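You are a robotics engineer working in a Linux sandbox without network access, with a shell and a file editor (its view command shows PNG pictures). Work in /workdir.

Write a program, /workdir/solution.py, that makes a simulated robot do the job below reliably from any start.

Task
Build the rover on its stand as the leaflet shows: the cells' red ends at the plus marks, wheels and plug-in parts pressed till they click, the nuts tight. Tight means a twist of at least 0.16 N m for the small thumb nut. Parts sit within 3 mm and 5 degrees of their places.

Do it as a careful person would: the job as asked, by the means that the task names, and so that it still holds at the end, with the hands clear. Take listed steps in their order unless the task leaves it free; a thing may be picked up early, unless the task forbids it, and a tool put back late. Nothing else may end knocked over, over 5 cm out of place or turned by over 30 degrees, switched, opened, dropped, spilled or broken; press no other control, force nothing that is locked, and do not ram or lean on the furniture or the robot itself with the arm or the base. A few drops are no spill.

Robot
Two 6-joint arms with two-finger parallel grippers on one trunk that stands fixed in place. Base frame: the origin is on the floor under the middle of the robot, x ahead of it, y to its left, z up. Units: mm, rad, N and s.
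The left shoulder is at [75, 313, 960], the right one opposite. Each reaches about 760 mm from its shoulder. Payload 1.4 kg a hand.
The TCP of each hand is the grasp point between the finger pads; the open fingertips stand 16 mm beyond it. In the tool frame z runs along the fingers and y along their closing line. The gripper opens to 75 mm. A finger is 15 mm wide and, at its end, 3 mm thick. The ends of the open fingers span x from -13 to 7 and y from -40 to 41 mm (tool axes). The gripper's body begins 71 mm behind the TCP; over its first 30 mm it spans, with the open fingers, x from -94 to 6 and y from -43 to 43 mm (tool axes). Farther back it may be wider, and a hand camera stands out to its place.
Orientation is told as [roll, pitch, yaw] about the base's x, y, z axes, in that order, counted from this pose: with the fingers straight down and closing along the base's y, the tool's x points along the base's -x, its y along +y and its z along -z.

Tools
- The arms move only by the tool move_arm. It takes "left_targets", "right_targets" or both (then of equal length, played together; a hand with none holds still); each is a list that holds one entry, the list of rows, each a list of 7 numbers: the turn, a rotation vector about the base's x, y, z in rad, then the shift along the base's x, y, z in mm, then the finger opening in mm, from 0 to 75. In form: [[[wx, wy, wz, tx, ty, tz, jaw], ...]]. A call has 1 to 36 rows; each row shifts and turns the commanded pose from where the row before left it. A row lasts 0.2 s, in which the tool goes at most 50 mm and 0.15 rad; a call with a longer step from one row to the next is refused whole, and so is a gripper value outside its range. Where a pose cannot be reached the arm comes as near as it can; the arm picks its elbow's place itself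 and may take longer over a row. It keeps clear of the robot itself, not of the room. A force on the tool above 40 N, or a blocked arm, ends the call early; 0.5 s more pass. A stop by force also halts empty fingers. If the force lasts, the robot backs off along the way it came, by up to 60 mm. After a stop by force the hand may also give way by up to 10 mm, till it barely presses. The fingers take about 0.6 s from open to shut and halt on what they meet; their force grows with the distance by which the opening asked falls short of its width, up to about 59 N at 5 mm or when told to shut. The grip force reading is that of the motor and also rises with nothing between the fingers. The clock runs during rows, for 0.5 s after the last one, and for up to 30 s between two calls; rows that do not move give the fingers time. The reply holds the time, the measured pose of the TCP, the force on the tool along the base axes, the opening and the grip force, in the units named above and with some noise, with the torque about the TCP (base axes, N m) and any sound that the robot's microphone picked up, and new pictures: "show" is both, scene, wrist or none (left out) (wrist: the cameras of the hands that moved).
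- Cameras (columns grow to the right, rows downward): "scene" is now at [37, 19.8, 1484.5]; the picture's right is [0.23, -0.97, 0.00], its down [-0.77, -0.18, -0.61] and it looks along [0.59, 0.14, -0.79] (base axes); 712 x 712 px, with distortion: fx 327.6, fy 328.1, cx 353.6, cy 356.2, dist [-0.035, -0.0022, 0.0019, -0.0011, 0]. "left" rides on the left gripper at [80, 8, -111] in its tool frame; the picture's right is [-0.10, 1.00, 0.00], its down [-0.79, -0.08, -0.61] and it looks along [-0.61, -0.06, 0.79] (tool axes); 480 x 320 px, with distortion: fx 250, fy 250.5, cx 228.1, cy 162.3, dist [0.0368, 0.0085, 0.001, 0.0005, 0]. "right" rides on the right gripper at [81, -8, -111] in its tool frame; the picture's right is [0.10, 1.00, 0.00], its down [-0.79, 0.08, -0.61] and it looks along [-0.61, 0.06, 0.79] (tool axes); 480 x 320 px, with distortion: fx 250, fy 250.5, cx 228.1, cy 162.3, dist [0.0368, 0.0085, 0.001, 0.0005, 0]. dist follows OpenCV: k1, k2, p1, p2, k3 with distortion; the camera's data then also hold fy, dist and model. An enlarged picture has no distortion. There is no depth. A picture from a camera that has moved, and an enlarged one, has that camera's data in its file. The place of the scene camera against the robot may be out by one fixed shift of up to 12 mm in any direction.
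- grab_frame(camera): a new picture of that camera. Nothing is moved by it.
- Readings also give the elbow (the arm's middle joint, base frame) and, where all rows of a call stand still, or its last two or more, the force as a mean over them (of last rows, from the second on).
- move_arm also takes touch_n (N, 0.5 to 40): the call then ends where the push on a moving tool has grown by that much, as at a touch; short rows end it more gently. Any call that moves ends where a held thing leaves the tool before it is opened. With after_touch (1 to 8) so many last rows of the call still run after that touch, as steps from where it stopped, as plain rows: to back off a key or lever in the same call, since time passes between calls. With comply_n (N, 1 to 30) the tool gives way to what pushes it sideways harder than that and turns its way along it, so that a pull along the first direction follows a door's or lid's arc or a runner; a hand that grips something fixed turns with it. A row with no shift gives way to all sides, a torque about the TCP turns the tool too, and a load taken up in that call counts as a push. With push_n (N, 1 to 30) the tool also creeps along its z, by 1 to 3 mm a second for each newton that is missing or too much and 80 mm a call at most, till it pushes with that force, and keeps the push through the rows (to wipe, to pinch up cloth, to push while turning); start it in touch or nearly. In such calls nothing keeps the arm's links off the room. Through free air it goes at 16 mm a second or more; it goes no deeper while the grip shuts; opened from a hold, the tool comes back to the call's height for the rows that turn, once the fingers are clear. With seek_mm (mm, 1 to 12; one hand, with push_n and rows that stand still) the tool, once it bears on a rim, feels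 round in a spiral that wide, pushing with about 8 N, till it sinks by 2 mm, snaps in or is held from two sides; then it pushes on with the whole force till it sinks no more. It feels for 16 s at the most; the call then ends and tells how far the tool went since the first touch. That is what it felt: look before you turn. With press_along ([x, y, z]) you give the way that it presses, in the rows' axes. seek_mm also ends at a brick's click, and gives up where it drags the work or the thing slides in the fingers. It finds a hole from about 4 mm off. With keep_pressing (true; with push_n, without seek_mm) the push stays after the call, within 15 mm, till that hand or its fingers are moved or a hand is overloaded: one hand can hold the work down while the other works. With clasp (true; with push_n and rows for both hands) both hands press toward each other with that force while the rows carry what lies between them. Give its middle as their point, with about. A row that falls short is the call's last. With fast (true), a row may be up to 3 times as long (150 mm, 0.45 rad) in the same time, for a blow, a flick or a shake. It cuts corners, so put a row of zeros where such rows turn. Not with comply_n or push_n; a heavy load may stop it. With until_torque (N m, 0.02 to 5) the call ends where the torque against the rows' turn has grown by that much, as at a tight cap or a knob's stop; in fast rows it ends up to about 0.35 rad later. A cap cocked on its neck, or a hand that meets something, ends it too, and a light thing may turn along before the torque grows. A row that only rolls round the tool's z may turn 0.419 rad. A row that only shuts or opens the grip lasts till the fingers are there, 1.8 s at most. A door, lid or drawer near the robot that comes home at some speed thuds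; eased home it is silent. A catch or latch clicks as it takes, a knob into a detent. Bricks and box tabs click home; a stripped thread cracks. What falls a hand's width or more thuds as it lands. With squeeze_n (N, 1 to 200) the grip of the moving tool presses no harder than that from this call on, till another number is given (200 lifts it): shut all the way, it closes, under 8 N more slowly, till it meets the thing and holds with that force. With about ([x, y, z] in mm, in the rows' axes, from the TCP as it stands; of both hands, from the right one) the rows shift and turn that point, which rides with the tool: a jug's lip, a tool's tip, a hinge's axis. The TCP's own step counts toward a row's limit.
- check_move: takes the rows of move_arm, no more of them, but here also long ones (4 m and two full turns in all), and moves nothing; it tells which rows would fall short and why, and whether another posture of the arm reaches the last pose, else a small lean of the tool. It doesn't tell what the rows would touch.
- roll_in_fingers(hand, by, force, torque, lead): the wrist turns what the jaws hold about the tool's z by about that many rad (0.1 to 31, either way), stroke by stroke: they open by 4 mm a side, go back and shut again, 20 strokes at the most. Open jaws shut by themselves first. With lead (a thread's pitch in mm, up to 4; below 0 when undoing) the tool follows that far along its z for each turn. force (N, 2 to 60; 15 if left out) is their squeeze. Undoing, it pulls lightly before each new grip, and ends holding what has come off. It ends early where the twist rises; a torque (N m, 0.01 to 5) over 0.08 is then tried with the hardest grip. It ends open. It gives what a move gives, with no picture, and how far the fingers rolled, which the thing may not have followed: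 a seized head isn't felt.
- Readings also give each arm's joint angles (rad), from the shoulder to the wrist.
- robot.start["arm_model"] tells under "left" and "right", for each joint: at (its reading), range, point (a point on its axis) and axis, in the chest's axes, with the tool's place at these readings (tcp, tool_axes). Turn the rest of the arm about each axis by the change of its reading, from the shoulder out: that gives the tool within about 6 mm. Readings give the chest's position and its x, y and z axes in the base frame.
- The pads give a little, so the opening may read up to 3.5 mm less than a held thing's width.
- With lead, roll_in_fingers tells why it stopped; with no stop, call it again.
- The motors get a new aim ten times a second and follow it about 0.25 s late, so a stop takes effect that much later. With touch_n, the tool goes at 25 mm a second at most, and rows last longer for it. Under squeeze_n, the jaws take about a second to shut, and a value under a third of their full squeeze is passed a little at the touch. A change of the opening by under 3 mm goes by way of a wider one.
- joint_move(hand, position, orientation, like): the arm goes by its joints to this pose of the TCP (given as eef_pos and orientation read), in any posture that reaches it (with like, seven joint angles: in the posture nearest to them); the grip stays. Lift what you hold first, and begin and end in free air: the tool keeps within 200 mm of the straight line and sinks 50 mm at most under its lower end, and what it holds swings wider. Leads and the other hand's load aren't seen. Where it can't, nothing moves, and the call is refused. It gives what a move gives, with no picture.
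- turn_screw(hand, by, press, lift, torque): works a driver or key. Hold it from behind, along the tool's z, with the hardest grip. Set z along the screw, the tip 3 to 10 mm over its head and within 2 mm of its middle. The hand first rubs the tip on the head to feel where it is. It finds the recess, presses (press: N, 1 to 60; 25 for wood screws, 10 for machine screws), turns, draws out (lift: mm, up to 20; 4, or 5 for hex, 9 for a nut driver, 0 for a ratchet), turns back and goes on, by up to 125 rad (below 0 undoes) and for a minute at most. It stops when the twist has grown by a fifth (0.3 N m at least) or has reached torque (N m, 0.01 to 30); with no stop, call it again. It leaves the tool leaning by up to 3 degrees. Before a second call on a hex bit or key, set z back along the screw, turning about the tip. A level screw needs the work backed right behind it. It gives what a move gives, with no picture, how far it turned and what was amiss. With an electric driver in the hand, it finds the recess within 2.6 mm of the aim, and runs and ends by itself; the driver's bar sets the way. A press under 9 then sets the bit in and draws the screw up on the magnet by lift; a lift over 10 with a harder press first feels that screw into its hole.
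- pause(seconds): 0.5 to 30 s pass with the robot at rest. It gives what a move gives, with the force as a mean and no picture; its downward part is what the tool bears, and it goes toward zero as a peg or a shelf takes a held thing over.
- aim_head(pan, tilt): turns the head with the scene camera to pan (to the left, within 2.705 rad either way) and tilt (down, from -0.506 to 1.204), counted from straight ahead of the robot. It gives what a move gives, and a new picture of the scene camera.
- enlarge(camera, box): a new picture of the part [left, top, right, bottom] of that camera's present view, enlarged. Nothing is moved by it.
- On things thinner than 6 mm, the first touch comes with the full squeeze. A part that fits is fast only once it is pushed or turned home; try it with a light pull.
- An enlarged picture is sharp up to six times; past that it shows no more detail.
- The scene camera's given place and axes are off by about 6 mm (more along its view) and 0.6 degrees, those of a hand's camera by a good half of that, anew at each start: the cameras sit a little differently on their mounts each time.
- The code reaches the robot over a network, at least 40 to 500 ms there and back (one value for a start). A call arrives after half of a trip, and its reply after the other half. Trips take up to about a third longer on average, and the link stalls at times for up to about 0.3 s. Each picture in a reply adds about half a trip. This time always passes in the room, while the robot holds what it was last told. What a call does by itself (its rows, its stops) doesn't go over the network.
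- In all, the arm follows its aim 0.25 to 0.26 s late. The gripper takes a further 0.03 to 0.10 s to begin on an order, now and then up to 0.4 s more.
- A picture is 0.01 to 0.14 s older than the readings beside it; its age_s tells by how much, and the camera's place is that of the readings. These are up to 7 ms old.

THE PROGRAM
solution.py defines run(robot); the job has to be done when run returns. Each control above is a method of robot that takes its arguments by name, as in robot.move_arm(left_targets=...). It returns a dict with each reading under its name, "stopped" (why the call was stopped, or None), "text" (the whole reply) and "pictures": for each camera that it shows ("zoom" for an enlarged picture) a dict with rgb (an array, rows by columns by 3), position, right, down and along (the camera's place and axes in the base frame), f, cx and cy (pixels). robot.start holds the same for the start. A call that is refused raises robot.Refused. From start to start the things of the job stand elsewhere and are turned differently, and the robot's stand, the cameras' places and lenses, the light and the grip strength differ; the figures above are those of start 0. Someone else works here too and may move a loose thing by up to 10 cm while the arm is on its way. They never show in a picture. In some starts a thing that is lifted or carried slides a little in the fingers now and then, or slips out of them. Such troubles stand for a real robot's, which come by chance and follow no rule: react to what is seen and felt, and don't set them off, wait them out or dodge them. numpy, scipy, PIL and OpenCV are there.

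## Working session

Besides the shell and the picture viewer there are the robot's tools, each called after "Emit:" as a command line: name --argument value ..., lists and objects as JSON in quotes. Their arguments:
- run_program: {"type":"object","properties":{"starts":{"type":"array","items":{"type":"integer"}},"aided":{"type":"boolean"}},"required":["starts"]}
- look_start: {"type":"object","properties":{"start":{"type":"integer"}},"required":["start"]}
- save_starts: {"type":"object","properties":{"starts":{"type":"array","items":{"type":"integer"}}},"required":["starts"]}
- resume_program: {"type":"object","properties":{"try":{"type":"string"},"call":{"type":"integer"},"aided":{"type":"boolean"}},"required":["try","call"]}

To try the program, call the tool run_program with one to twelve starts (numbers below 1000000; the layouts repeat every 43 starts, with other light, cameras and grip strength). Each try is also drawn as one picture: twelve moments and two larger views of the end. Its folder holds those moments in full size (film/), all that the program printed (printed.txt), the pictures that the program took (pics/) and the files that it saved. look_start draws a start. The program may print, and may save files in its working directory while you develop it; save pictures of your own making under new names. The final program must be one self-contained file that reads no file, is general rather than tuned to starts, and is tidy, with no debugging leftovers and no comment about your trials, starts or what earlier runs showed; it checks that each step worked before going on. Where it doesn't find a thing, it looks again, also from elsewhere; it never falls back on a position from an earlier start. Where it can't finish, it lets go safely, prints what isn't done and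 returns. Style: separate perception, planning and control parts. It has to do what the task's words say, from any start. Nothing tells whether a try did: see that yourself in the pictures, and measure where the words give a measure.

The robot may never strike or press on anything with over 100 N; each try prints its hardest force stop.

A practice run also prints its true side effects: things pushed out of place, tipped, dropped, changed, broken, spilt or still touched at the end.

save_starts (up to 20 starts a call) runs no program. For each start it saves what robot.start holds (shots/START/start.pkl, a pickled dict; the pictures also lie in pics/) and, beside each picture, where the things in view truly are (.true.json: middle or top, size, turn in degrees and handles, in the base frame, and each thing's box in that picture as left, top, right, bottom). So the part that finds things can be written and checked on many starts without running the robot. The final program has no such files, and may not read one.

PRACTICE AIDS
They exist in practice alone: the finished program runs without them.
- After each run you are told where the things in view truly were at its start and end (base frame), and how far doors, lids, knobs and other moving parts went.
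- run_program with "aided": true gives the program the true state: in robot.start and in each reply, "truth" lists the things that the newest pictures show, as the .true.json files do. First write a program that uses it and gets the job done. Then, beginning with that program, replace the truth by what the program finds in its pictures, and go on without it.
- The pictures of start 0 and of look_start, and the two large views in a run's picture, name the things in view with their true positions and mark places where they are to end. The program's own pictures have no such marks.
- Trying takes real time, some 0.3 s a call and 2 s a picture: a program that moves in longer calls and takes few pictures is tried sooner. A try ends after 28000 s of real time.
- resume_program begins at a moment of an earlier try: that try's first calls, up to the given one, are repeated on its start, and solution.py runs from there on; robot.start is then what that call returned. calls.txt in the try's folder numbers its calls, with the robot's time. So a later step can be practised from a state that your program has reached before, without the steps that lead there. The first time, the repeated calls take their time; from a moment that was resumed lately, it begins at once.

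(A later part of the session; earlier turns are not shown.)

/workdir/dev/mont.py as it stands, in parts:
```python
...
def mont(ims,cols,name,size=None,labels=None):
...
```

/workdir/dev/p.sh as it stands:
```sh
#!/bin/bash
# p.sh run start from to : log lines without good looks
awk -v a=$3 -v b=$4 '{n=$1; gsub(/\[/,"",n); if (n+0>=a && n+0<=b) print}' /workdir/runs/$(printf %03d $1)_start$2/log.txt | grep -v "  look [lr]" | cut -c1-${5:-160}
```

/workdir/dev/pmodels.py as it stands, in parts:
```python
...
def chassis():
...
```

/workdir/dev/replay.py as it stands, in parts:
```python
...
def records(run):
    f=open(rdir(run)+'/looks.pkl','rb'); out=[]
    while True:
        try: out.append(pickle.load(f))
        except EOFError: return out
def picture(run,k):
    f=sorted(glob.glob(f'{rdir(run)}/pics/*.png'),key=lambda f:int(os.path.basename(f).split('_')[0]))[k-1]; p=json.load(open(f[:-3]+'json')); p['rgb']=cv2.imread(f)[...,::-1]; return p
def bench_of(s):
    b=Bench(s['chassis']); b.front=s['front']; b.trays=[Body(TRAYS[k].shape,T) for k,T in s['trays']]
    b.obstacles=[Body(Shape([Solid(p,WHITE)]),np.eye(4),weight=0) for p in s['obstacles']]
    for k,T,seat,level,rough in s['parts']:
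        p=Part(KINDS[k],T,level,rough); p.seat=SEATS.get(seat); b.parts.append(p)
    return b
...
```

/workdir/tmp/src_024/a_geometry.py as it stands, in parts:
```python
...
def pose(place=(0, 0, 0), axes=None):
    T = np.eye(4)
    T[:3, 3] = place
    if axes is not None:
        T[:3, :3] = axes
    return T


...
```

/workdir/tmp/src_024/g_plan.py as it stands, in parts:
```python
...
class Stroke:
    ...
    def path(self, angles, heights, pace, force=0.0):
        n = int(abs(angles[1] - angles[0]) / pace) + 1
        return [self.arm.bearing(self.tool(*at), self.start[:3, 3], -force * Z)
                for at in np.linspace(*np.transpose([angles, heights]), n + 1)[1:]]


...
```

```bash
cd /workdir && cat src/d_bench.py
```

```text
from c_vision import *


# ======================================================================
# Perception: what lies where on the bench
# ======================================================================

class Trouble(Exception):
    """A step did not work."""


class Part(Body):
    """A part of the kit.

    seat is set once it is mounted. A level part rests flat on one surface; a rough one has only been made out from afar,
    the more surely the higher its merit.
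    """

    LIKELY, SURE = 1.05, 1.3

    def __init__(self, kind, at, level=True, rough=False, merit=0.0):
        super().__init__(kind.shape, at)
        self.kind, self.seat, self.level, self.rough, self.merit = kind, None, level, rough, merit

    @property
    def freedom(self):
        return spread((1, 1, 4), (3, 3, 0.7)) if self.level else spread(6, 3)

    @property
    def middle(self):
        return apply(self.pose, self.kind.middle)


def tint(rgb):
    """Hue and saturation as log ratios, and the log of the brightness."""
    logs = np.log(np.asarray(rgb, np.float32) + 12)
    level = logs.mean(axis=-1)
    return logs - level[..., None], level


@functools.cache
def resting_turns(kind):
    """The turns in which a part can rest on a level surface, without repeats."""
    hulls = [ConvexHull(s.points) for s in kind.shape.solids]
    weight = np.average([h.points.mean(axis=0) for h in hulls], axis=0, weights=[h.volume for h in hulls])
    points = kind.shape.points - weight
    downs = []
    for down in sorted(ConvexHull(points).equations[:, :3], key=lambda n: 0.01 * n[2] - abs(n[2])):
        level = Rotation.align_vectors([-Z], [down])[0].as_matrix()
        tipped = unit(np.array([(0.16 * np.cos(a), 0.16 * np.sin(a), -1) for a in np.arange(24) * np.pi / 12])) @ level
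        if (points @ tipped.T).max(axis=0).min() < (points @ down).max() - 0.05:
            continue
        same = [t @ down for t in kind.twins]
        if not any(length(d - s) < 0.2 if kind.axis is None else abs((d - s) @ kind.axis) < 0.1
                   for d, _ in downs for s in same):
            downs.append((down, level))
    return [level for _, level in downs]


class Bench:
    """The known things, in a frame near the robot's base frame in which the mat is level.

    suspects are things that may be parts; refuted ones were taken for parts till they were seen from near.
    """

    def __init__(self, chassis):
        self.chassis = Body(CHASSIS, chassis)
        self.level = chassis[2, 3] - CHASSIS_HEIGHT
        self.mat = Body(Shape([box(-900, 900, -1200, 1200, -5, 0, MAT, plain=True)]),
                        pose((*chassis[:2, 3], self.level)), weight=0)
        self.plate = Body(PLATE, np.eye(4), weight=0)
        self.trays, self.obstacles, self.parts, self.suspects, self.refuted = [], [], [], [], []
        self.front = chassis[0, 3] - 110

    def fixtures(self):
        return [self.mat, self.plate, self.chassis] + self.trays

    def bodies(self, without=()):
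        return [b for b in self.fixtures() + self.parts if b not in without]

    def loose(self, kind):
        return [p for p in self.parts if p.kind is kind and p.seat is None]

    def mounted(self, seat):
        return next((p for p in self.parts if p.seat is seat), None)

    def lose(self, part):
        self.parts.remove(part)
        if part.rough:
            self.refuted.append(part)

    def lacking(self):
        kinds = [seat.kind for seat in STEPS]
        for part in self.parts:
            kinds.remove(part.kind)
        return kinds

    def boards(self):
        """The things whose first solid is a board on which parts may lie, the highest first."""
        return [p for p in self.parts if p.kind is DECK] + [self.chassis] + self.trays

    def overlap(self, points):
        """How deep some points reach into a board."""
        planes = [b.shape.planes[:b.shape.face_ranges[0][1]] @ inverse(b.pose) for b in self.boards()]
        return max(0.0, *(-(points @ p[:, :3].T + p[:, 3]).max(axis=1).min() for p in planes))

    def floors(self, place, reach):
        """The heights of the surfaces that lie within reach of a place."""
        levels, covered = [], False
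        for body in self.boards():
            corners = body.shape.solids[0].points
            local = apply(inverse(body.pose), place)[:2]
            outside = np.max([corners.min(axis=0)[:2] - local, local - corners.max(axis=0)[:2]])
            if outside < reach and not covered:
                levels.append(body.pose[2, 3] + corners[:, 2].max())
            covered |= outside < -reach
        return levels + [self.level] * (not covered)

    def top_view(self, view, camera, height, half=(300, 700), cell=2.0):
        """The picture laid flat on a level plane round the chassis, and the place of each of its cells."""
        x, y = np.meshgrid(np.arange(-half[0], half[0], cell), np.arange(-half[1], half[1], cell), indexing="ij")
        places = np.stack([x + self.chassis.pose[0, 3], y + self.chassis.pose[1, 3], np.full(x.shape, height)], axis=-1)
        pixels = view.pixels(apply(inverse(camera), places))
        return view.colours(pixels, 1.2) * view.holds(pixels)[..., None], places


class Survey:
    """Finds the chassis, the trays, the nested parts and the big obstacles with the head's camera."""

    AIMS = [(0, 1.0), (0, 0.75), (0.6, 0.9), (-0.6, 0.9), (0, 1.2)]
    AREA = np.array([(x, y, z) for x in (-230, 230) for y in (-480, 510) for z in (-35, 10)])
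    TILE = 142

    def __init__(self, robot):
        self.robot = robot
        self.wide = self.camera = None

    def enlarged(self, points):
        """A sharp view of the region round some points."""
        pixels = np.clip(self.wide.pixels(apply(inverse(self.camera), points)), 0, self.wide.size)
        low, high = pixels.min(axis=0), pixels.max(axis=0)
        counts = np.maximum(np.ceil((high - low) / (self.TILE - 8)), 1).astype(int)
        pictures = []
        for tile in np.ndindex(*counts):
            middle = low + (high - low) * (np.array(tile) + 0.5) / counts
            corner = np.clip(middle - self.TILE / 2, 0, self.wide.size - self.TILE).astype(int)
            reply = self.robot.enlarge(camera="scene", box=[*corner.tolist(), *(corner + self.TILE).tolist()])
            pictures.append(reply["pictures"]["zoom"])
        return View.joined(pictures, self.wide)

    def whole(self, bench):
        return self.enlarged(self.AREA + bench.chassis.pose[:3, 3])

    def run(self):
        """Returns the bench and the view in which it was found."""
        for pan, tilt in self.AIMS:
            self.wide = View(self.robot.aim_head(pan=pan, tilt=tilt)["pictures"]["scene"])
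            for guess in self.red_plates():
                self.camera = self.wide.reported
                view = self.enlarged(self.AREA + guess)
                bench = self.find_chassis(view, guess)
                if bench:
                    self.find_trays(view, bench)
                    self.find_obstacles(bench)
                    return bench, view
        raise Trouble("the chassis is nowhere to be seen")

    def again(self, bench):
        """A new view of the bench, from which the loose parts that have gone are struck off."""
        view = self.whole(bench)
        self.camera = Fit([view], self.camera, spread(0.1, 1), bench.fixtures()).refine((6, 3, 2)).camera
        bench.parts = [p for p in bench.parts if p.seat or still_there(view, self.camera, bench, p).support > 0.3]
        return view

    def red_plates(self):
        """The places of the largest red patches, taken to be as large as the chassis."""
        r, g, b = np.moveaxis(self.wide.image.astype(float), 2, 0)
        red = ((r > 2.3 * g) & (r > 2.0 * b) & (g < 1.5 * b) & (r > 50)).astype(np.uint8)
        patches = [cv2.convexHull(c) for c in cv2.findContours(red, cv2.RETR_EXTERNAL, cv2.CHAIN_APPROX_SIMPLE)[0]]
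        plate = ConvexHull(CHASSIS.solids[0].points[:, :2]).volume
        for patch in sorted(patches, key=cv2.contourArea, reverse=True)[:2]:
            rays = self.wide.rays(patch[:, 0]) @ self.wide.reported[:3, :3].T
            if cv2.contourArea(patch) > 500 and rays[:, 2].max() < -0.2:
                flat = rays / -rays[:, 2:]
                drop = np.sqrt(plate / ConvexHull(flat[:, :2]).volume)
                yield self.wide.reported[:3, 3] + drop * (flat.min(axis=0) + flat.max(axis=0)) / 2

    def find_chassis(self, view, guess):
        for yaw in np.radians([0, 10, -10, 20, -20]):
            bench = Bench(pose(guess, rot_z(yaw)))
            chassis = Body(CHASSIS, bench.chassis.pose, spread((0, 0, 6), 30))
            fit = Fit([view], self.wide.reported, spread((0.6, 0.6, 0), 0), [chassis, bench.mat])
            fit.slide(40, chassis).refine((24, 16, 12, 6, 3, 2))
            if chassis.support > 0.5:
                self.camera = fit.camera
                return Bench(chassis.pose)
        return None

    def find_trays(self, view, bench):
        colours, places = bench.top_view(view, self.camera, bench.level + BOARD_HEIGHT)
        wooden = (np.linalg.norm(tint(colours)[0] - tint(WOOD)[0], axis=2) < 0.25) & (colours[..., 0] > 45)
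        wooden = np.float32(wooden & (places[..., 0] > PLATE_FRONT + 25))
        cell, across = places[1, 0, 0] - places[0, 0, 0], places[..., 1] - bench.chassis.pose[1, 3]
        for tray in TRAYS:
            x0, x1, y0, y1 = tray.bounds
            size = np.array([y1 - y0, x1 - x0]) / cell
            inner, outer = (cv2.boxFilter(wooden, -1, tuple((size + rim).astype(int)), normalize=False,
                                          borderType=cv2.BORDER_CONSTANT) for rim in (0, 16))
            score = (2 * inner - outer) * (np.abs(across * tray.side - 230) < 150)
            middle = places[np.unravel_index(score.argmax(), score.shape)]
            tries = []
            for yaw in heading(bench.chassis.pose) + np.radians([0, 3, -3, 7, -7]):
                at = pose(middle, rot_z(yaw)) @ pose((-(x0 + x1) / 2, -(y0 + y1) / 2, 0))
                board = Body(tray.shape, at, spread((0, 0, 4), (10, 10, 0)))
                nested = [Body(kind.shape, at @ nest, leader=board) for kind, nest in tray.nests]
                fit = Fit([view], self.camera, spread(0.1, 1.5), [board, *nested, *bench.fixtures()])
                fit.slide(20, board).refine((16, 12, 6, 3, 2))
                tries.append((np.median([b.support for b in [board] + nested]), board.pose, fit.camera))
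                if tries[-1][0] > 0.6:
                    break
            support, at, camera = max(tries, key=lambda t: t[0])
            if support > 0.35:
                self.camera = camera
                bench.trays.append(Body(tray.shape, at))
                bench.parts += [Part(kind, at @ nest) for kind, nest in tray.nests]
        fits = [still_there(view, self.camera, bench, p) for p in bench.parts]
        bench.parts = [Part(p.kind, fit.pose) for p, fit in zip(bench.parts, fits) if fit.support > 0.45]

    def find_obstacles(self, bench):
        """Wall off the leaflet behind the chassis and the orange cloth beside the trays."""
        colours, places = bench.top_view(self.wide, self.camera, bench.level, (450, 900))
        if bench.trays:
            wood = np.vstack([apply(b.pose, b.shape.solids[0].points[4:] * 0.8) for b in bench.trays])
            colours = colours * WOOD / np.median(self.wide.colours(self.wide.pixels(apply(inverse(self.camera), wood))[None], 1.2)[0], axis=0)
        hue, level = tint(colours)
        x0, y0 = bench.chassis.pose[:2, 3]
        green = (np.linalg.norm(hue - tint(MAT)[0], axis=2) < 0.2) & (np.abs(places[..., 1] - y0) < 400)
        bench.front = np.min(places[green.sum(axis=1) > 50, 0, 0], initial=bench.front)
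        pale = (np.linalg.norm(hue, axis=2) < 0.17) & (level > tint(WOOD)[1] - 0.3)
        for tray in bench.trays:
            corners, local = tray.shape.solids[0].points[:, :2], apply(inverse(tray.pose), places)[..., :2]
            pale &= np.any((local < corners.min(axis=0) - 25) | (local > corners.max(axis=0) + 25), axis=2)
        pale = cv2.morphologyEx(np.uint8(pale & (places[..., 0] > x0 + 110)), cv2.MORPH_OPEN, np.ones((5, 21)))
        solids = []
        for y in np.arange(y0 - 360, y0 + 360, 30):
            strip = places[(pale > 0) & (np.abs(places[..., 1] - y - 15) < 15)]
            if len(strip):
                solids.append(box(strip[:, 0].min() - 5, x0 + 600, y, y + 30, bench.level, bench.level + 300, WHITE))
        cloth = np.uint8(np.linalg.norm(hue - tint(ORANGE)[0], axis=2) < 0.3)
        cloth = cv2.morphologyEx(cloth, cv2.MORPH_OPEN, np.ones((17, 17)))
        for patch in cv2.findContours(cloth, cv2.RETR_EXTERNAL, cv2.CHAIN_APPROX_SIMPLE)[0]:
            corners = cv2.approxPolyDP(cv2.convexHull(patch), 2, True)[:, 0]
            solids.append(prism(places[corners[:, 1], corners[:, 0], :2], bench.level, bench.level + 55, ORANGE))
        bench.obstacles = [Body(Shape([s]), np.eye(4), weight=0) for s in solids]


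def still_there(view, camera, bench, part):
    """A part fitted where it was last seen."""
    body = Body(part.shape, part.pose, spread((0.5, 0.5, 3), (2, 2, 0.2)))
    Fit([view], camera, None, [body] + hiding(bench.bodies([part]), part.middle, 150)).refine((6, 3, 2))
    return body


def hiding(bodies, place, reach):
    """Copies of the bodies near a place that only hide things."""
    return [Body(b.shape, b.pose, riding=b.riding, weight=0) for b in bodies
            if b.riding or not isinstance(b, Part) or length(b.middle - place) < reach + b.kind.radius]


def resemblance(hue, level, colour, darker=0.3):
    """From 0 to 1: how like a colour each pixel is; shade may make it darker."""
    wanted_hue, wanted_level = tint(colour)
    off_hue = np.sum((hue - wanted_hue) ** 2, axis=-1) / (0.13 + 0.17 * np.linalg.norm(wanted_hue, axis=-1)) ** 2
    off_level = np.maximum(np.maximum(level - wanted_level - 0.3, wanted_level - darker - level), 0) / 0.25
    return np.exp(-(off_hue + off_level ** 2) / 2)


def before_lens(points):
    """Points that span the part of a convex solid that lies before the camera."""
    front, back = points[points[:, 2] > 20][:, None], points[points[:, 2] <= 20]
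    crossings = front + (back - front) * (front[..., 2:] - 20) / (front - back)[..., 2:]
    return np.vstack([front[:, 0], crossings.reshape(-1, 3)])


class Search:
    """Looks in one view for parts that lie anywhere on the bench, whichever way up."""

    def __init__(self, view, camera, bench, hand=()):
        self.view, self.camera, self.bench, self.hand = view, camera, bench, list(hand)
        self.shrink = max(1.0, view.f / (camera[2, 3] - bench.level) * 0.8)
        small = cv2.resize(view.image, None, fx=1 / self.shrink, fy=1 / self.shrink, interpolation=cv2.INTER_AREA)
        self.size = np.array(small.shape[1::-1])
        expected, known = self.painted()
        small = small / self.light(small, expected, known)
        small = small / self.shade(small, expected, known)[..., None]
        self.hue, self.level = tint(small)
        green = np.linalg.norm(self.hue - tint(MAT)[0], axis=2) < 0.25
        mat = resemblance(self.hue, self.level, np.median(small[green], axis=0) if green.sum() > 2000 else MAT, 0.8)
        wood = resemblance(self.hue, self.level, WOOD, 0.8) ** 2
        on_mat = cv2.morphologyEx(np.uint8(mat > 0.6), cv2.MORPH_OPEN, np.ones((7, 7))) | np.all(expected == WOOD, axis=2)
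        self.inside = np.zeros(known.shape, np.uint8)
        if on_mat.any():
            cv2.fillConvexPoly(self.inside, cv2.convexHull(cv2.findNonZero(on_mat)), 1)
        things = resemblance(self.hue, self.level, expected, 0.8) * np.any(expected != MAT, axis=2) * np.any(expected != WOOD, axis=2)
        self.explained = np.max([mat, wood, cv2.dilate(np.float32(things), np.ones((3, 3))), known, 1 - self.inside], axis=0)

    def painted(self):
        """A rough picture of the known things, and the pixels of which nothing can be expected."""
        expected, known = np.full((*self.size[::-1], 3), MAT, np.uint8), np.zeros(self.size[::-1], np.uint8)
        parts = sorted(self.bench.parts, key=lambda p: apply(p.pose, p.shape.points)[:, 2].max())
        for body in self.bench.fixtures()[1:] + parts + self.bench.obstacles + self.hand:
            for solid in sorted(body.shape.solids, key=lambda s: s.points[:, 2].max()):
                points = before_lens(apply(body.seen_from(self.camera), solid.points))
                if len(points):
                    outline = cv2.convexHull(np.int32(np.round(self.view.pixels(points) / self.shrink)))
                    if body.shape is DECK.shape and body.seat:
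                        cv2.fillConvexPoly(known, outline, 0)
                        cv2.fillConvexPoly(expected, outline, solid.colour)
                    elif solid.shiny or not body.weight or isinstance(body, Part):
                        cv2.fillConvexPoly(known, outline, 1)
                    elif not solid.plain:
                        cv2.fillConvexPoly(expected, outline, solid.colour)
        return expected, cv2.dilate(known, np.ones((5, 5)))

    @staticmethod
    def light(small, expected, known):
        """The picture's brightness and cast, from the trays or else the mat."""
        for colour in (WOOD, MAT):
            seen = small[np.all(expected == colour, axis=2) & (known == 0)]
            seen = seen[np.linalg.norm(tint(seen)[0] - tint(colour)[0], axis=1) < 0.35]
            if len(seen) > 2000:
                return np.maximum(np.median(seen, axis=0) / colour, 0.2).astype(np.float32)
        return np.ones(3, np.float32)

    @staticmethod
    def shade(small, expected, known):
        """The share of the full light that falls on the mat round each cell."""
        mat = np.all(expected == MAT, axis=2) & (known == 0) & (np.linalg.norm(tint(small)[0] - tint(MAT)[0], axis=2) < 0.25)
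        light, weight = (cv2.GaussianBlur(np.float32(v), (0, 0), 12) + 0.05 for v in (mat * small[..., 1] / MAT[1], mat))
        return np.clip(light / weight, 0.4, 1)

    def ray(self, cell):
        return self.camera[:3, :3] @ self.view.rays((np.asarray(cell) + 0.5) * self.shrink - 0.5)

    def met(self, cell, height):
        """Where the ray through a cell of the small picture reaches a height."""
        ray = self.ray(cell)
        return self.camera[:3, 3] + ray * (height - self.camera[2, 3]) / min(ray[2], -0.05)

    def cell_of(self, points):
        return (self.view.pixels(apply(inverse(self.camera), points)) + 0.5) / self.shrink - 0.5

    def spots(self, kind):
        """Cells at which the part's colour shows and no known thing accounts for it."""
        odd = np.float32(np.maximum(resemblance(self.hue, self.level, kind.mark, 0.6) - self.explained, 0))
        odd = cv2.morphologyEx(odd, cv2.MORPH_OPEN, np.ones((2, 2)))
        scale = self.view.f / length(self.met(self.size / 2, self.bench.level) - self.camera[:3, 3]) / self.shrink
        size = max(0.3 * kind.radius * scale, 2)
        score = cv2.GaussianBlur(odd, (0, 0), size) - cv2.GaussianBlur(odd, (0, 0), 3 * size)
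        for _ in range(8):
            cell = np.unravel_index(score.argmax(), score.shape)[::-1]
            if score[cell[::-1]] < 0.03:
                return
            yield cell
            cv2.circle(score, tuple(map(int, cell)), int(3 * size), 0, -1)

    def evidence(self, kind, at, reach):
        """How much better a part explains the colours than what is known: in all, for each cell, and at which shift."""
        corners = self.cell_of(apply(at, kind.shape.points))
        low, high = np.floor(corners.min(axis=0)).astype(int), np.ceil(corners.max(axis=0)).astype(int) + 1
        if np.any(high - low > self.size) or np.any(high < 0) or np.any(low > self.size):
            return 0.0, 0.0, np.zeros(2)
        cells = np.stack(np.meshgrid(np.arange(low[0], high[0]), np.arange(low[1], high[1])), axis=-1)
        faces = first_faces(self.view, inverse(self.camera) @ at, kind.shape, (cells.reshape(-1, 2) + 0.5) * self.shrink - 0.5)
        mirrors_floor = kind.shape.shiny & (kind.shape.planes[:, :3] @ at[2, :3] < 0.3)
        solids = np.where((faces < 0) | mirrors_floor[faces], -1, kind.shape.owner[faces]).reshape(cells.shape[:2])
        rows, columns = (np.clip(np.arange(a - reach, b + reach), 0, n - 1) for a, b, n in zip(low[::-1], high[::-1], self.size[::-1]))
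        window = np.ix_(rows, columns)
        hue, level, explained, inside = self.hue[window], self.level[window], self.explained[window], self.inside[window]
        total = np.zeros((2 * reach + 1,) * 2, np.float32)
        for k in np.unique(solids[solids >= 0]):
            gain = (resemblance(hue, level, kind.shape.solids[k].colour, 0.6) - explained) * inside
            total += cv2.matchTemplate(np.float32(gain), np.float32(solids == k), cv2.TM_CCORR)
        best = np.unravel_index(total.argmax(), total.shape)
        return total[best], total[best] / max((solids >= 0).sum(), 1), np.array(best[::-1]) - reach

    def floor(self, cell):
        """The height of the surface on which a thing that shows at a cell lies."""
        heights = self.bench.floors(self.camera[:3, 3], np.inf)
        return next(h for h in heights if self.bench.floors(self.met(cell, h + 5), 0)[0] >= h)

    def guesses(self, kind, cell):
        """Resting poses at a spot, the likeliest first."""
        floor, rated = self.floor(cell), []
        for rest in resting_turns(kind):
            heights = (kind.shape.points - kind.middle) @ rest[2]
            middle = self.met(cell, floor + 0.8 * np.ptp(heights))
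            middle[2] = floor - heights.min()
            reach = int((0.5 * kind.radius + 2) * self.view.f / length(middle - self.camera[:3, 3]) / self.shrink)
            upright = kind.axis is not None and abs(rest[2] @ kind.axis) > 0.99
            turned = []
            for yaw in [0] if upright else np.radians(np.arange(0, 360, 15)):
                axes = rot_z(yaw) @ rest
                total, each, shift = self.evidence(kind, pose(middle - axes @ kind.middle, axes), reach)
                at = pose(self.met(self.cell_of(middle) + shift, middle[2]) - axes @ kind.middle, axes)
                turned.append((each * max(total, 0) ** 0.5, upright, at))
            peaks = [t for k, t in enumerate(turned) if t[0] >= max(turned[k - 1][0], turned[(k + 1) % len(turned)][0])]
            rated += sorted(peaks, key=lambda r: -r[0])[:4 if kind.axis is None else 3]
        rated.sort(key=lambda r: -r[0])
        return [at for k, (score, upright, at) in enumerate(rated)
                if rated[0][0] > 1.5 and (upright or k < 8 and score > max(0.4 * rated[0][0], 1.5))]

    def settled(self, kind, at):
        """The guess fitted as lying level on each surface near it, and as leaning if things are near."""
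        eye, middle = self.camera[:3, 3], apply(at, kind.middle)
        bottom = apply(at, kind.shape.points)[:, 2].min()
        others = hiding(self.bench.bodies(), middle, 60) + self.hand
        floors = self.bench.floors(middle, kind.radius)
        crowded = len(floors) > 1 or floors[0] > self.bench.level + 1
        for floor, level in itertools.product(floors, (True, False)):
            if not level and not (len(floors) > 1 or crowded and self.hand):
                continue
            start = shifted(at, (middle - eye) * (floor - bottom) / (middle - eye)[2])
            body = Body(kind.shape, start, spread((1.5, 1.5, 10), (4, 4, 0.5)) if level else spread(10, (4, 4, 2)))
            Fit([self.view], self.camera, None, [body] + others).refine((8, 4, 3, 2))
            total, each, _ = self.evidence(kind, body.pose, 0)
            corners = apply(body.pose, kind.shape.points)
            gap = abs(corners[:, 2].min() - floor)
            if not level and gap < 4.5 and length(body.pose[2, :3] - at[2, :3]) < 0.05:
                continue
            borne = min(abs(floor - f) for f in self.bench.floors(apply(body.pose, kind.middle), 2)) < 1
            upright = (-0.25 * (not self.hand) if kind is SPACER else 0.15) * (body.pose[2, 2] > 0.9)
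            merit = body.support * body.count / (body.count + 10) + each + upright - 0.03 * gap
            merit -= 0.08 * max(self.bench.overlap(corners) - 1.5, 0)
            yield total, Part(kind, body.pose, level, True, merit - (0.06 if not level else 0 if borne else 0.3))

    def candidates(self, kind, wanted=lambda place: True):
        """The ways in which the best spot can be read as a part of this kind, the likeliest first."""
        found = [[]]
        for cell in self.spots(kind):
            if wanted(self.met(cell, self.bench.level + 15)):
                fits = [f for at in self.guesses(kind, cell) for f in self.settled(kind, at)]
                found.append([p for total, p in sorted(fits, key=lambda f: -f[1].merit * max(f[0], 0) ** 0.1) if p.merit > 0.7])
                if found[-1] and found[-1][0].merit > 1.35:
                    break
        return max(found, key=lambda parts: parts[0].merit if parts else 0)

    def complete(self):
        """Look for every part that the bench lacks; the big ones first, as they hide the small ones."""
        for kind in sorted(self.bench.lacking(), key=lambda k: (k is SPACER, -k.radius)):
            refuted = [p.middle for p in self.bench.refuted if p.kind is kind]
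            for part in self.candidates(kind, lambda place: sum(length(place - r) < 30 for r in refuted) < 2)[:1]:
                note("found" if part.merit > Part.LIKELY else "doubted", kind.name, part.middle, part.pose[2, 2], part.level, part.merit)
                if part.merit < Part.LIKELY:
                    self.bench.suspects.append(part)
                else:
                    self.bench.parts.append(part)
                    outline = cv2.convexHull(np.int32(np.round(self.cell_of(apply(part.pose, kind.shape.points)))))
                    cv2.fillConvexPoly(self.explained, outline, 1)
                    cv2.polylines(self.explained, [outline], True, 1, 3)
```

View /workdir/runs/024_start27/film.png

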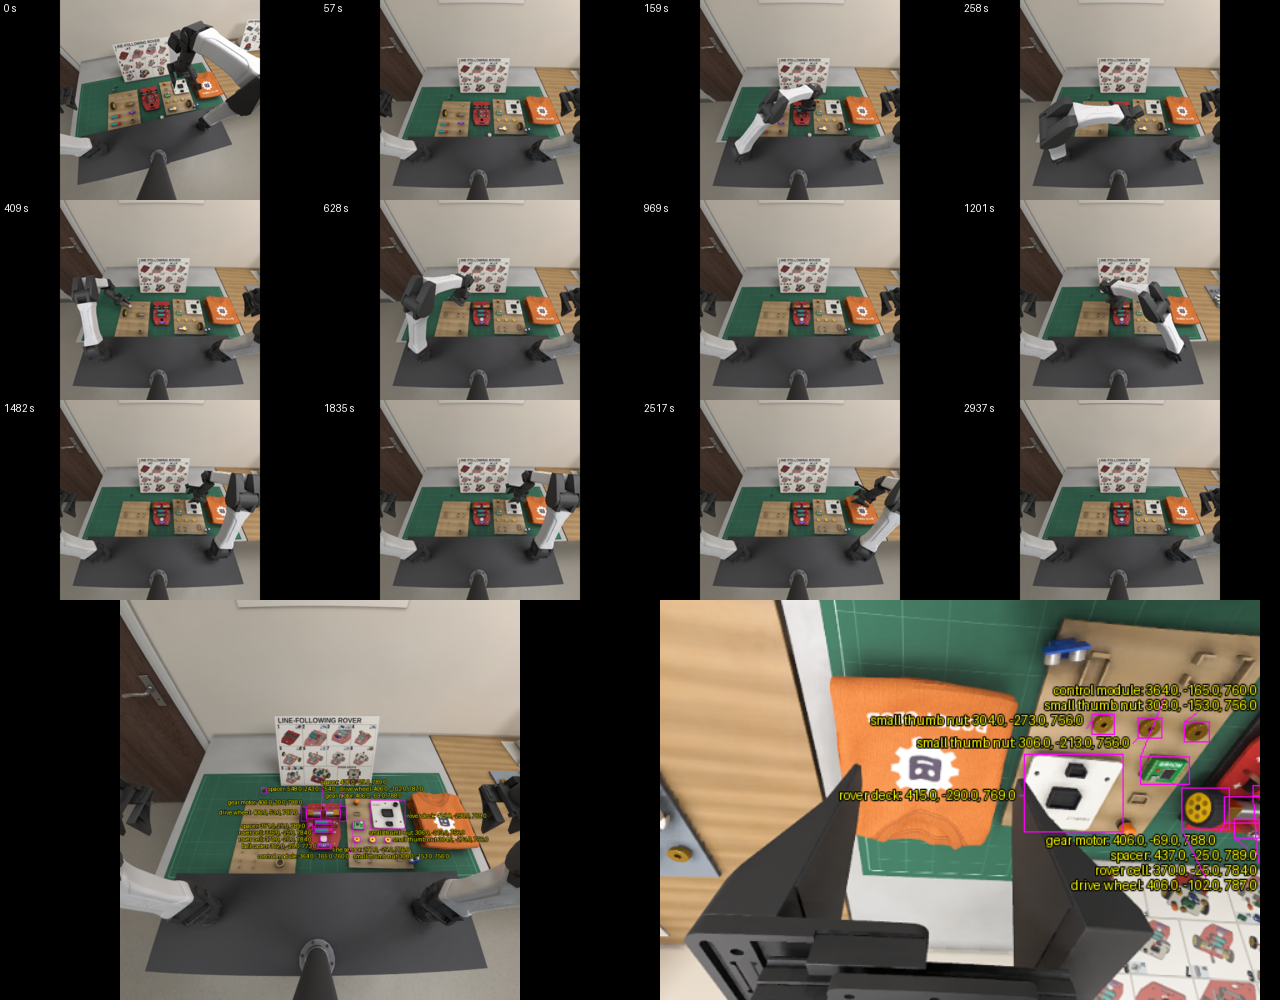

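```bash
cd /workdir && cat dev/replay.py | head -90; grep -a "found\|doubted" runs/024_start27/log.txt | cut -c1-120 | head -30; grep -a "found\|doubted" runs/024_start28/log.txt | cut -c1-120 | head
```

```text
"""Offline access to a run's looks: python3 dev/replay.py RUN n1 n2 ... draws tmp/ov.png"""
import sys,os,pickle,json,glob; sys.path[:0]=['/workdir/dev','/workdir/src']
from h_work import *
import rig
from rig import fmt
from overlay import overlay
from mont import mont
np.set_printoptions(precision=2,suppress=True,linewidth=160)
def quiet(f=lambda *a:print(' ',*map(fmt,a))):
    for m in list(sys.modules.values()):
        if getattr(m,'__file__',None) and m.__file__.startswith('/workdir/src'): m.note=f
quiet()
KINDS={s.kind.name:s.kind for s in STEPS}; SEATS={s.name:s for s in STEPS}
def rdir(run): a,b=run.split('/'); return f'/workdir/runs/{int(a):03d}_start{b}'
def records(run):
    f=open(rdir(run)+'/looks.pkl','rb'); out=[]
    while True:
        try: out.append(pickle.load(f))
        except EOFError: return out
def picture(run,k):
    f=sorted(glob.glob(f'{rdir(run)}/pics/*.png'),key=lambda f:int(os.path.basename(f).split('_')[0]))[k-1]; p=json.load(open(f[:-3]+'json')); p['rgb']=cv2.imread(f)[...,::-1]; return p
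def bench_of(s):
    b=Bench(s['chassis']); b.front=s['front']; b.trays=[Body(TRAYS[k].shape,T) for k,T in s['trays']]
    b.obstacles=[Body(Shape([Solid(p,WHITE)]),np.eye(4),weight=0) for p in s['obstacles']]
    for k,T,seat,level,rough in s['parts']:
        p=Part(KINDS[k],T,level,rough); p.seat=SEATS.get(seat); b.parts.append(p)
    return b
class R:
    def __init__(s,run): s.start=pickle.load(open(f"/workdir/shots/{run.split('/')[1]}/start.pkl" if os.path.exists(f"/workdir/shots/{run.split('/')[1]}") else '/workdir/shots/0/start.pkl','rb'))
def sight(run,n,recs=None):
    recs=recs or records(run); r=max((r for r in recs if r['what']=='look' and r['n']<=n),key=lambda r:r['n'])
    s=object.__new__(Sight); s.bench=bench_of(r['bench']); s.rec=r
    s.views=[View(picture(run,k)) for k in range(r['pic']-r['views']+1,r['pic']+1)]
    class A: width=r['width']; mount=r['mount']
    s.part=None if r['part'] is None else s.bench.parts[r['part']]; s.camera=r['camera']; s.hand=hand_bodies(A,inverse(r['mount']),True); s.sure=r['ok']
    later=min([x['n'] for x in recs if x['what']=='look' and x['n']>r['n']]+[1e9])
    s.fits=[x for x in recs if x['what']=='fit' and r['n']<=x['n']<later]
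    return s
def planner(run,n):
    r=max((r for r in records(run) if r['what']=='plan' and r['n']<=n),key=lambda r:r['n']); b=bench_of(r['bench']); arms=[Arm(R(run),k) for k in('left','right')]
    for a,(q,mount,st,sh) in zip(arms,r['arms']): a.q,a.mount,a.calibration.state,a.shunned=q,mount,st,sh
    return Planner(b,arms),SEATS[r['seat']]
def draw(s,plain=False):
    if s.fits: s.part.pose=max(s.fits,key=lambda f:f['support'])['pose']
    B=[Body(b.shape,b.pose,weight=b.weight) for b in s.bench.bodies()]+s.hand
    return [v.image if plain else overlay(v,s.camera,B,1,6) for v in s.views]
if __name__=='__main__':
    ims=[]; L=[]; run=None; plain=False; only=None
    for a in sys.argv[1:]:
        if '/' in a: run=a; recs=records(run)
        elif a=='plain': plain=not plain
        elif a in('wide','zoom','both'): only=a
        else:
            d=draw(sight(run,int(a),recs),plain); d=d[:1] if only=='wide' else d[-1:] if only=='zoom' else d; ims+=d; L+=[f'{run} {a}']*len(d)
    mont(ims,2 if len(ims)<5 else 3 if len(ims)<10 else 4,'/workdir/tmp/ov.png',(480,320) if len(ims)>4 else (660,440),L)
11 found distance sensor [222.6 -348.2 771.4] 1.00 True 1.54
11 found caster [192.9 -73.4 757.2] 1.00 True 1.67
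11 found spacer [432.7 138.9 768.2] 1.00 True 1.32
31 doubted spacer [324.3 72.4 758.2] 1.00 True 1.00
31 doubted spacer [324.3 72.4 758.2] 1.00 True 1.00
34 doubted spacer [388.2 70.6 758.1] 1.00 True 0.97
34 doubted spacer [388.2 70.6 758.1] 1.00 True 0.97
40 doubted spacer [546.7 -72.6 758.1] 1.00 True 0.77
40 doubted spacer [546.7 -72.6 758.1] 1.00 True 0.77
43 doubted spacer [392.7 -102.6 758.2] 1.00 False 0.92
43 doubted spacer [392.7 -102.6 758.2] 1.00 False 0.92
52 found spacer [504.7 269.1 758.1] 1.00 True 1.33
55 doubted spacer [434.5 -362.0 758.1] 1.00 True 0.99
58 doubted spacer [345.3 508.6 758.1] 1.00 True 0.85
401 doubted spacer [321.3 77.7 758.2] 1.00 True 0.79
407 doubted spacer [310.4 117.1 768.1] 1.00 True 0.95
410 doubted spacer [376.9 -89.9 758.2] 1.00 True 0.73
420 doubted spacer [435.5 -365.5 758.2] 1.00 True 0.94
425 doubted spacer [312.4 533.3 758.1] 1.00 True 0.75
466 doubted spacer [315.9 74.6 758.2] 1.00 True 0.90
469 doubted spacer [333.4 102.6 768.1] 1.00 True 0.93
480 doubted spacer [416.1 -115.4 758.1] 1.00 True 0.82
489 doubted spacer [350.5 504.4 758.1] 1.00 True 0.81
492 doubted spacer [433.6 -362.6 758.2] 1.00 True 0.99
536 doubted spacer [334.2 106.1 768.1] 1.00 True 0.99
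539 doubted spacer [327.0 69.5 768.3] 1.00 False 0.86
547 doubted spacer [416.8 -112.5 758.1] 1.00 True 0.85
552 doubted spacer [349.1 503.8 758.1] 1.00 True 0.75
557 doubted spacer [430.9 -363.3 758.1] 1.00 True 0.93
592 doubted spacer [296.7 123.5 768.2] 1.00 True 0.91
11 found caster [465.8 193.7 770.3] 1.00 True 1.66
31 doubted spacer [359.2 -9.2 761.2] 1.00 True 0.89
31 doubted spacer [359.2 -9.2 761.2] 1.00 True 0.89
31 doubted spacer [359.2 -9.2 761.2] 1.00 True 0.89
37 found spacer [438.8 340.4 771.2] 1.00 True 1.42
37 found spacer [466.9 349.3 771.2] 1.00 True 1.29
37 found spacer [393.8 154.3 761.2] 1.00 True 1.13
405 !! left spacer: no free way is found for the arm
422 found spacer [464.6 348.2 771.2] 1.00 True 1.38
```

```bash
cd /workdir && cat > tmp/t_obs.py <<'EOF'
import sys; sys.path[:0]=['/workdir/dev','/workdir/src']
from replay import *
for run in sys.argv[1:]:
    r=[r for r in records(run) if r['what']=='plan'][0]; b=bench_of(r['bench'])
    print(run,'chassis',b.chassis.pose[:3,3], 'level',round(b.level))
    print('   ',' '.join(f"{p[:,1].min():.0f}:{p[:,0].min():.0f}" for p in r['bench']['obstacles'] if np.ptp(p[:,2])>100))
EOF
python3 tmp/t_obs.py 24/26 24/27 24/28 24/29 24/30 24/31 24/32 24/65 24/68 24/140; python3 - <<'EOF'
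import sys; sys.path[:0]=['/workdir/dev','/workdir/src']
from replay import *
ims=[];L=[]
for run in ('24/27','24/28'):
    im=picture(run,1)['rgb']; ims.append(cv2.resize(np.ascontiguousarray(im[200:420,150:480]),None,fx=2,fy=2,interpolation=cv2.INTER_CUBIC)); L.append(run)
mont(ims,2,'/workdir/tmp/ov.png',(660,440),L)
EOF
```

```text
24/26 chassis [469.55 -29.14 789.22] level 754
    -389:755 -359:699 -329:645 -299:645 -269:645 -239:653 -209:659 -179:665 -149:673 -119:681 -89:687 -59:693 -29:701 1:707 31:715 61:721 91:729 121:755 151:755 181:755 211:755 241:755 271:755 301:755
24/27 chassis [365.59 -19.16 779.49] level 744
    -379:653 -349:653 -319:653 -289:627 -259:575 -229:573 -199:573 -169:573 -139:573 -109:573 -79:573 -49:573 -19:573 11:573 41:573 71:573 101:575 131:575 161:575 191:643 221:649 251:649 281:649 311:649
24/28 chassis [372.25  74.3  782.58] level 747
    -286:653 -256:653 -226:653 -196:653 -166:653 -136:547 -106:543 -76:541 -46:539 -16:537 14:533 44:531 74:531 104:527 134:525 164:521 194:519 224:515 254:515 284:515 314:583 344:605 374:661 404:659
24/29 chassis [467.36  73.49 778.41] level 743
    -287:754 -257:754 -227:754 -197:754 -167:690 -137:670 -107:670 -77:670 -47:670 -17:670 13:672 43:672 73:672 103:672 133:672 163:672 193:672 223:672 253:674 283:674 313:752 343:752 373:752 403:752
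24/30 chassis [512.59 -24.91 788.08] level 753
    -385:794 -355:708 -325:704 -295:704 -265:704 -235:704 -205:706 -175:706 -145:706 -115:706 -85:706 -55:706 -25:708 5:708 35:708 65:708 95:710 125:804 155:800 185:800 215:798 245:798 275:798 305:798
24/31 chassis [426.37  26.38 782.75] level 747
    -334:709 -304:709 -274:655 -244:597 -214:597 -184:597 -154:601 -124:607 -94:611 -64:617 -34:621 -4:625 26:631 56:635 86:641 116:645 146:651 176:655 206:713 236:713 266:713 296:713 326:713 356:713
24/32 chassis [519.74 -78.11 783.78] level 748
    -438:805 -408:805 -378:805 -348:805 -318:745 -288:693 -258:693 -228:693 -198:695 -168:697 -138:699 -108:701 -78:703 -48:703 -18:705 12:707 42:709 72:709 102:711 132:713 162:805 192:807 222:807 252:807
24/65 chassis [ 520.51 -120.11  776.56] level 741
    -480:804 -450:804 -420:804 -390:748 -360:710 -330:710 -300:712 -270:712 -240:714 -210:716 -180:718 -150:720 -120:722 -90:724 -60:724 -30:726 -0:728 30:730 60:730 90:810 120:808 150:808 180:806 210:806
24/68 chassis [509.15 -22.91 794.75] level 759
    -383:798 -353:798 -323:748 -293:710 -263:710 -233:710 -203:712 -173:714 -143:716 -113:718 -83:720 -53:722 -23:724 7:726 37:728 67:732 97:734 127:736 157:794 187:794 217:792 247:792 277:792 307:792
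24/140 chassis [421.84  82.89 776.64] level 741
    -277:709 -247:709 -217:709 -187:631 -157:613 -127:611 -97:611 -67:609 -37:609 -7:609 23:607 53:607 83:607 113:605 143:605 173:603 203:603 233:603 263:603 293:687 323:705 353:703 383:703 413:703
```

View /workdir/tmp/ov.png

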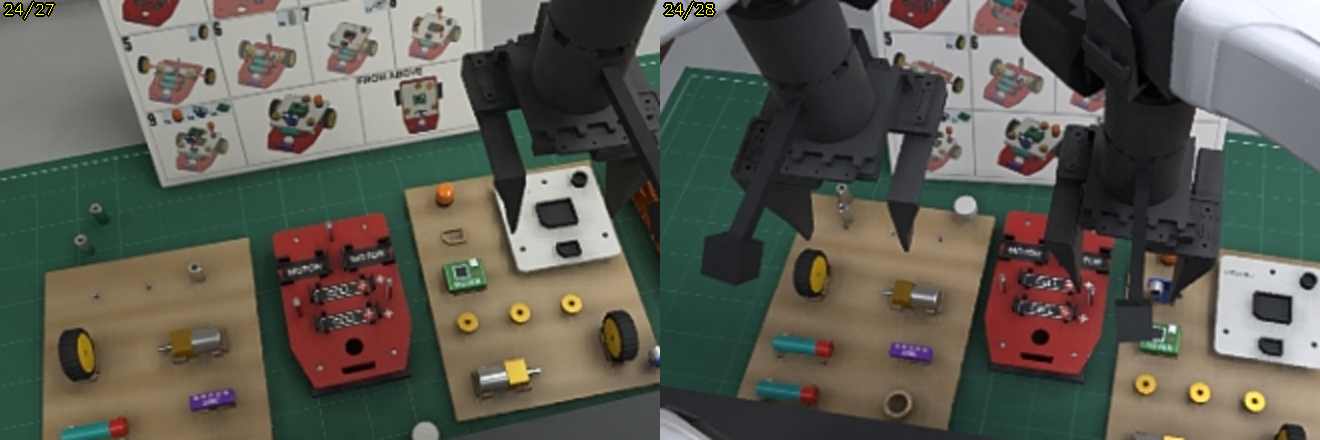

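```bash
cd /workdir && dev/p.sh 24 28 396 462 150 | grep -av "look [lr]" | head -50; cat tmp/t_c.py
```

```text
396 locate spacer <-0.1 0.4 0.0 | -0.0 -0.1 0.2> True [0.90] 190
401 down <-0.1 0.2 -0.0 | -0.5 -0.2 0.5>
402 shut 12.20 12.60 <-0.1 0.2 -0.0 | -0.9 -0.2 -0.9> <0.0 -0.0 -0.0 | -0.4 -0.0 -1.4>
404 grasped <-0.0 0.4 0.0 | -0.5 -0.3 -0.5> 0.60 142
405 lifted 0.00
405 !! left spacer: no free way is found for the arm
   [409 move_arm {'touch_n': 5}] stopped in row 17 (left hand): touch
422 found spacer [464.6 348.2 771.2] 1.00 True 1.38
422 carry left spacer left cost 0.1 w13 +12 +8 (0, 0, 51, 0.32) (0, 0, 52, 0.23) from [465. 348. 771.]
428 locate spacer <-0.2 0.3 0.0 | 0.2 0.8 -0.1> True [0.91 0.92 0.95 0.82] 159
431 locate spacer <-0.3 -0.0 -0.0 | -0.0 0.2 0.0> True [0.89] 209
432 down <-0.0 -0.2 -0.3 | -0.6 1.2 0.0>
433 shut 12.00 12.60 <-0.2 -0.2 -0.3 | -0.7 0.9 0.2> <-0.2 -0.0 -0.0 | -0.1 -0.3 0.2>
435 grasped <-0.3 0.1 -0.0 | 0.8 -0.2 -0.6> 0.82 148
436 lifted 1.13
439 hold <-0.1 0.4 -0.0 | -0.2 -0.1 0.0> 0.85 183
442 hold <-0.2 -0.2 0.0 | -0.1 0.1 0.1> 0.84 183
442 ready <0.0 -0.0 0.1 | 0.6 0.1 0.7>
443 probe 2.98 <-0.0 0.3 0.1 | -0.9 0.5 31.9> 39.50
446 hold <0.2 0.1 -0.0 | -0.0 -0.0 0.0> 0.77 153
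446 seen <-0.0 0.2 0.1 | 0.3 0.0 0.5>
450 left <0.3 0.2 -0.0 | 0.3 -0.2 -0.1> 0.86 153
450 === left spacer OK t 807 cpu 63 real 1046
453 locate spacer <0.0 0.0 0.0 | 0.5 0.7 -0.0> True [0.83] 21
453 !! right spacer: no hand can get at the spacer
456 locate spacer <0.2 -0.1 -0.0 | -0.3 0.2 0.0> True [0.85] 25
456 !! right spacer: no hand can get at the spacer
459 locate spacer <0.1 -0.1 -0.0 | -0.5 0.2 0.0> True [0.66] 27
459 !! right spacer: no hand can get at the spacer
462 locate spacer <-0.2 0.1 0.0 | 0.6 -0.3 -0.0> True [0.66] 27
462 !! right spacer: no hand can get at the spacer
import sys,re; sys.path[:0]=['/workdir/dev','/workdir/src']
from replay import *
run=sys.argv[1]; recs=records(run); kind=KINDS[sys.argv[2]]; lo,hi=int(sys.argv[3]),int(sys.argv[4]); at=np.array(eval(sys.argv[5])); ims=[];L=[]
for n in [r['n'] for r in recs if r['what']=='look' and lo<=r['n']<=hi]:
    s=sight(run,n,recs); s.bench.parts=[p for p in s.bench.parts if p.kind is not kind or p.seat]
    S=Search(s.views[0],s.camera,s.bench,s.hand); px=s.views[0].pixels(apply(inverse(s.camera),at))
    if not (20<px[0]<460 and 20<px[1]<300): continue
    c=S.candidates(kind,lambda p: length((p-at)[:2])<50)
    print(n,[(p.middle.round().tolist(),round(float(p.pose[2,2]),2),p.level,round(float(p.merit),2)) for p in c[:4]])
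    x,y=np.clip(px.astype(int),[60,40],[420,280]); ims+=[cv2.resize(s.views[0].image[y-40:y+40,x-60:x+60],(480,320),interpolation=cv2.INTER_CUBIC)]; L+=[str(n)]
mont(ims,3,'tmp/ov.png',(480,320),L)
```

```bash
cd /workdir && python3 dev/replay.py plain wide 24/27 52 536 539 542 24/28 37 453 plain zoom 24/28 453 456 && echo ok
```

```text
ok
```

View /workdir/tmp/ov.png

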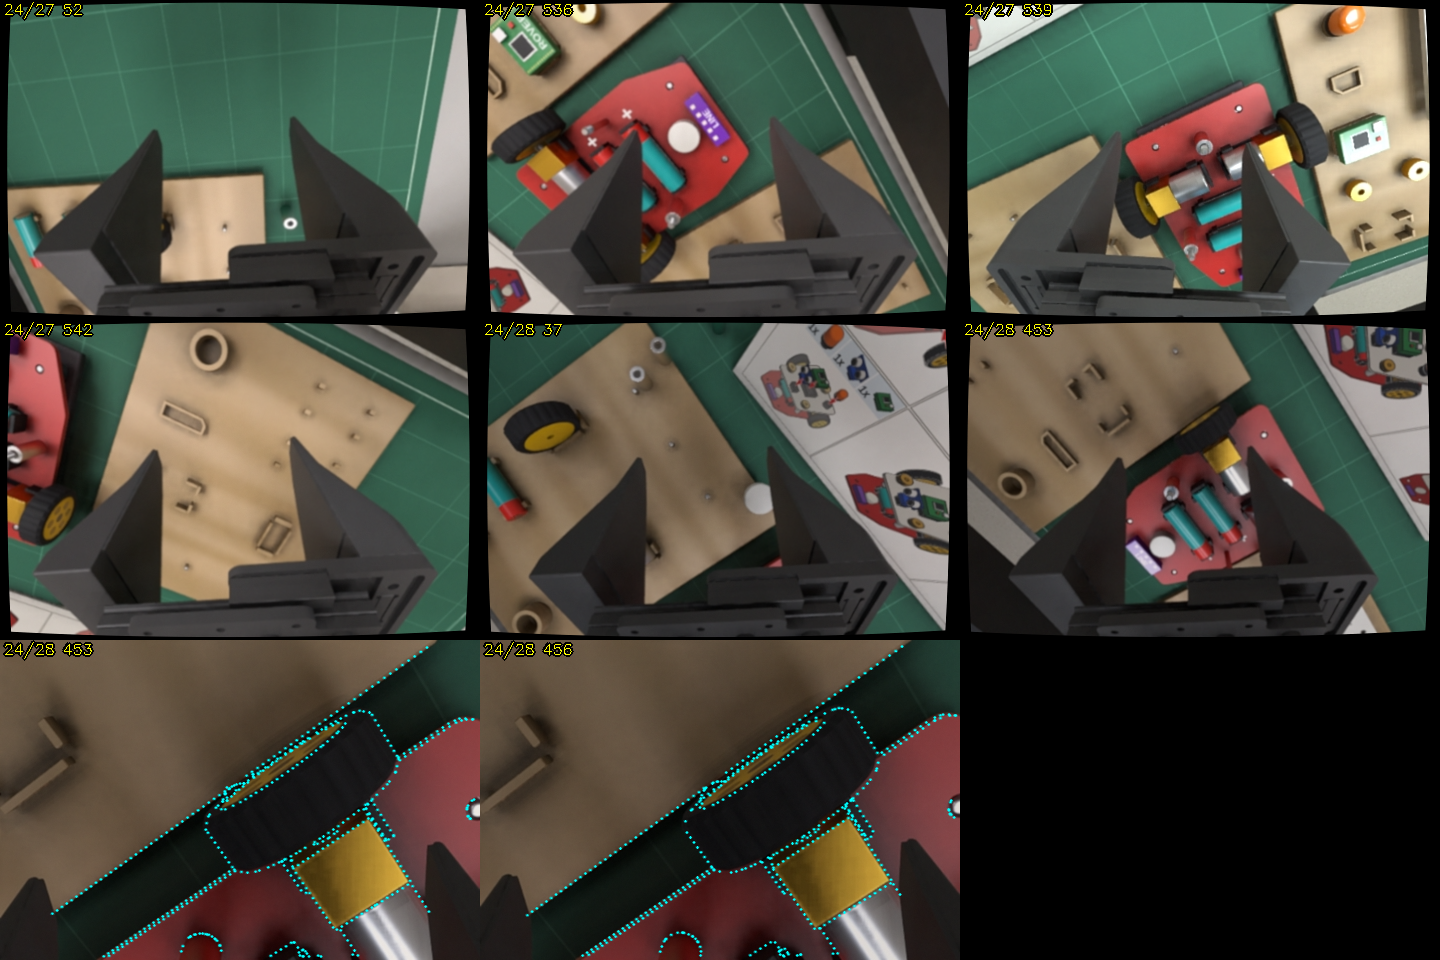

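```bash
cd /workdir && cat tmp/t_search.py; grep -n "survey\|Survey\|scene" dev/rig.py | head
```

```text
import sys,time; sys.path[:0]=['/workdir/dev']
from replay import *
from fake import Fake
import d_bench
out=[]
quiet(lambda *a: out.append(f"{a[0][0]}:{a[1][:6]}({a[2][0]:.0f},{a[2][1]:.0f},{a[2][2]:.0f}|{a[3]:.1f},{a[4]:d}){a[5]:.2f}") if a[0] in('found','doubted') else None)
what=sys.argv[1]
if 's' in what:
  for s in (0,1,3,4,5,6,9,10,11,12,13,14):
    fn=f'/workdir/tmp/sv_{s}.pkl'
    if not os.path.exists(fn):
        sv=Survey(Fake(f'21/{s}')); b,v=sv.run(); pickle.dump((rig.state(b),v,sv.camera),open(fn,'wb'))
    st,v,cam=pickle.load(open(fn,'rb')); b=bench_of(st); t=time.time(); out.clear()
    Search(v,cam,b).complete(); print(s,*out,f'{time.time()-t:.0f}s',flush=True)
if 'h' in what:
  for run,lo,hi in (('21/1',240,270),('21/1',375,400),('21/4',160,181),('21/11',28,49),('21/1',28,48)):
    recs=records(run)
    for r in recs:
        if r['what']=='look' and lo<=r['n']<=hi and r['part'] is None and r['ok']:
            s=sight(run,r['n'],recs); out.clear(); t=time.time()
            if s.bench.lacking(): Search(s.views[0],s.camera,s.bench,s.hand).complete(); print(run,r['n'],*out,f'{time.time()-t:.0f}s',flush=True)
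61:        b=Builder(robot); stamp('surveyed'); b.prepare(); stamp('prepared'); failed=0
```

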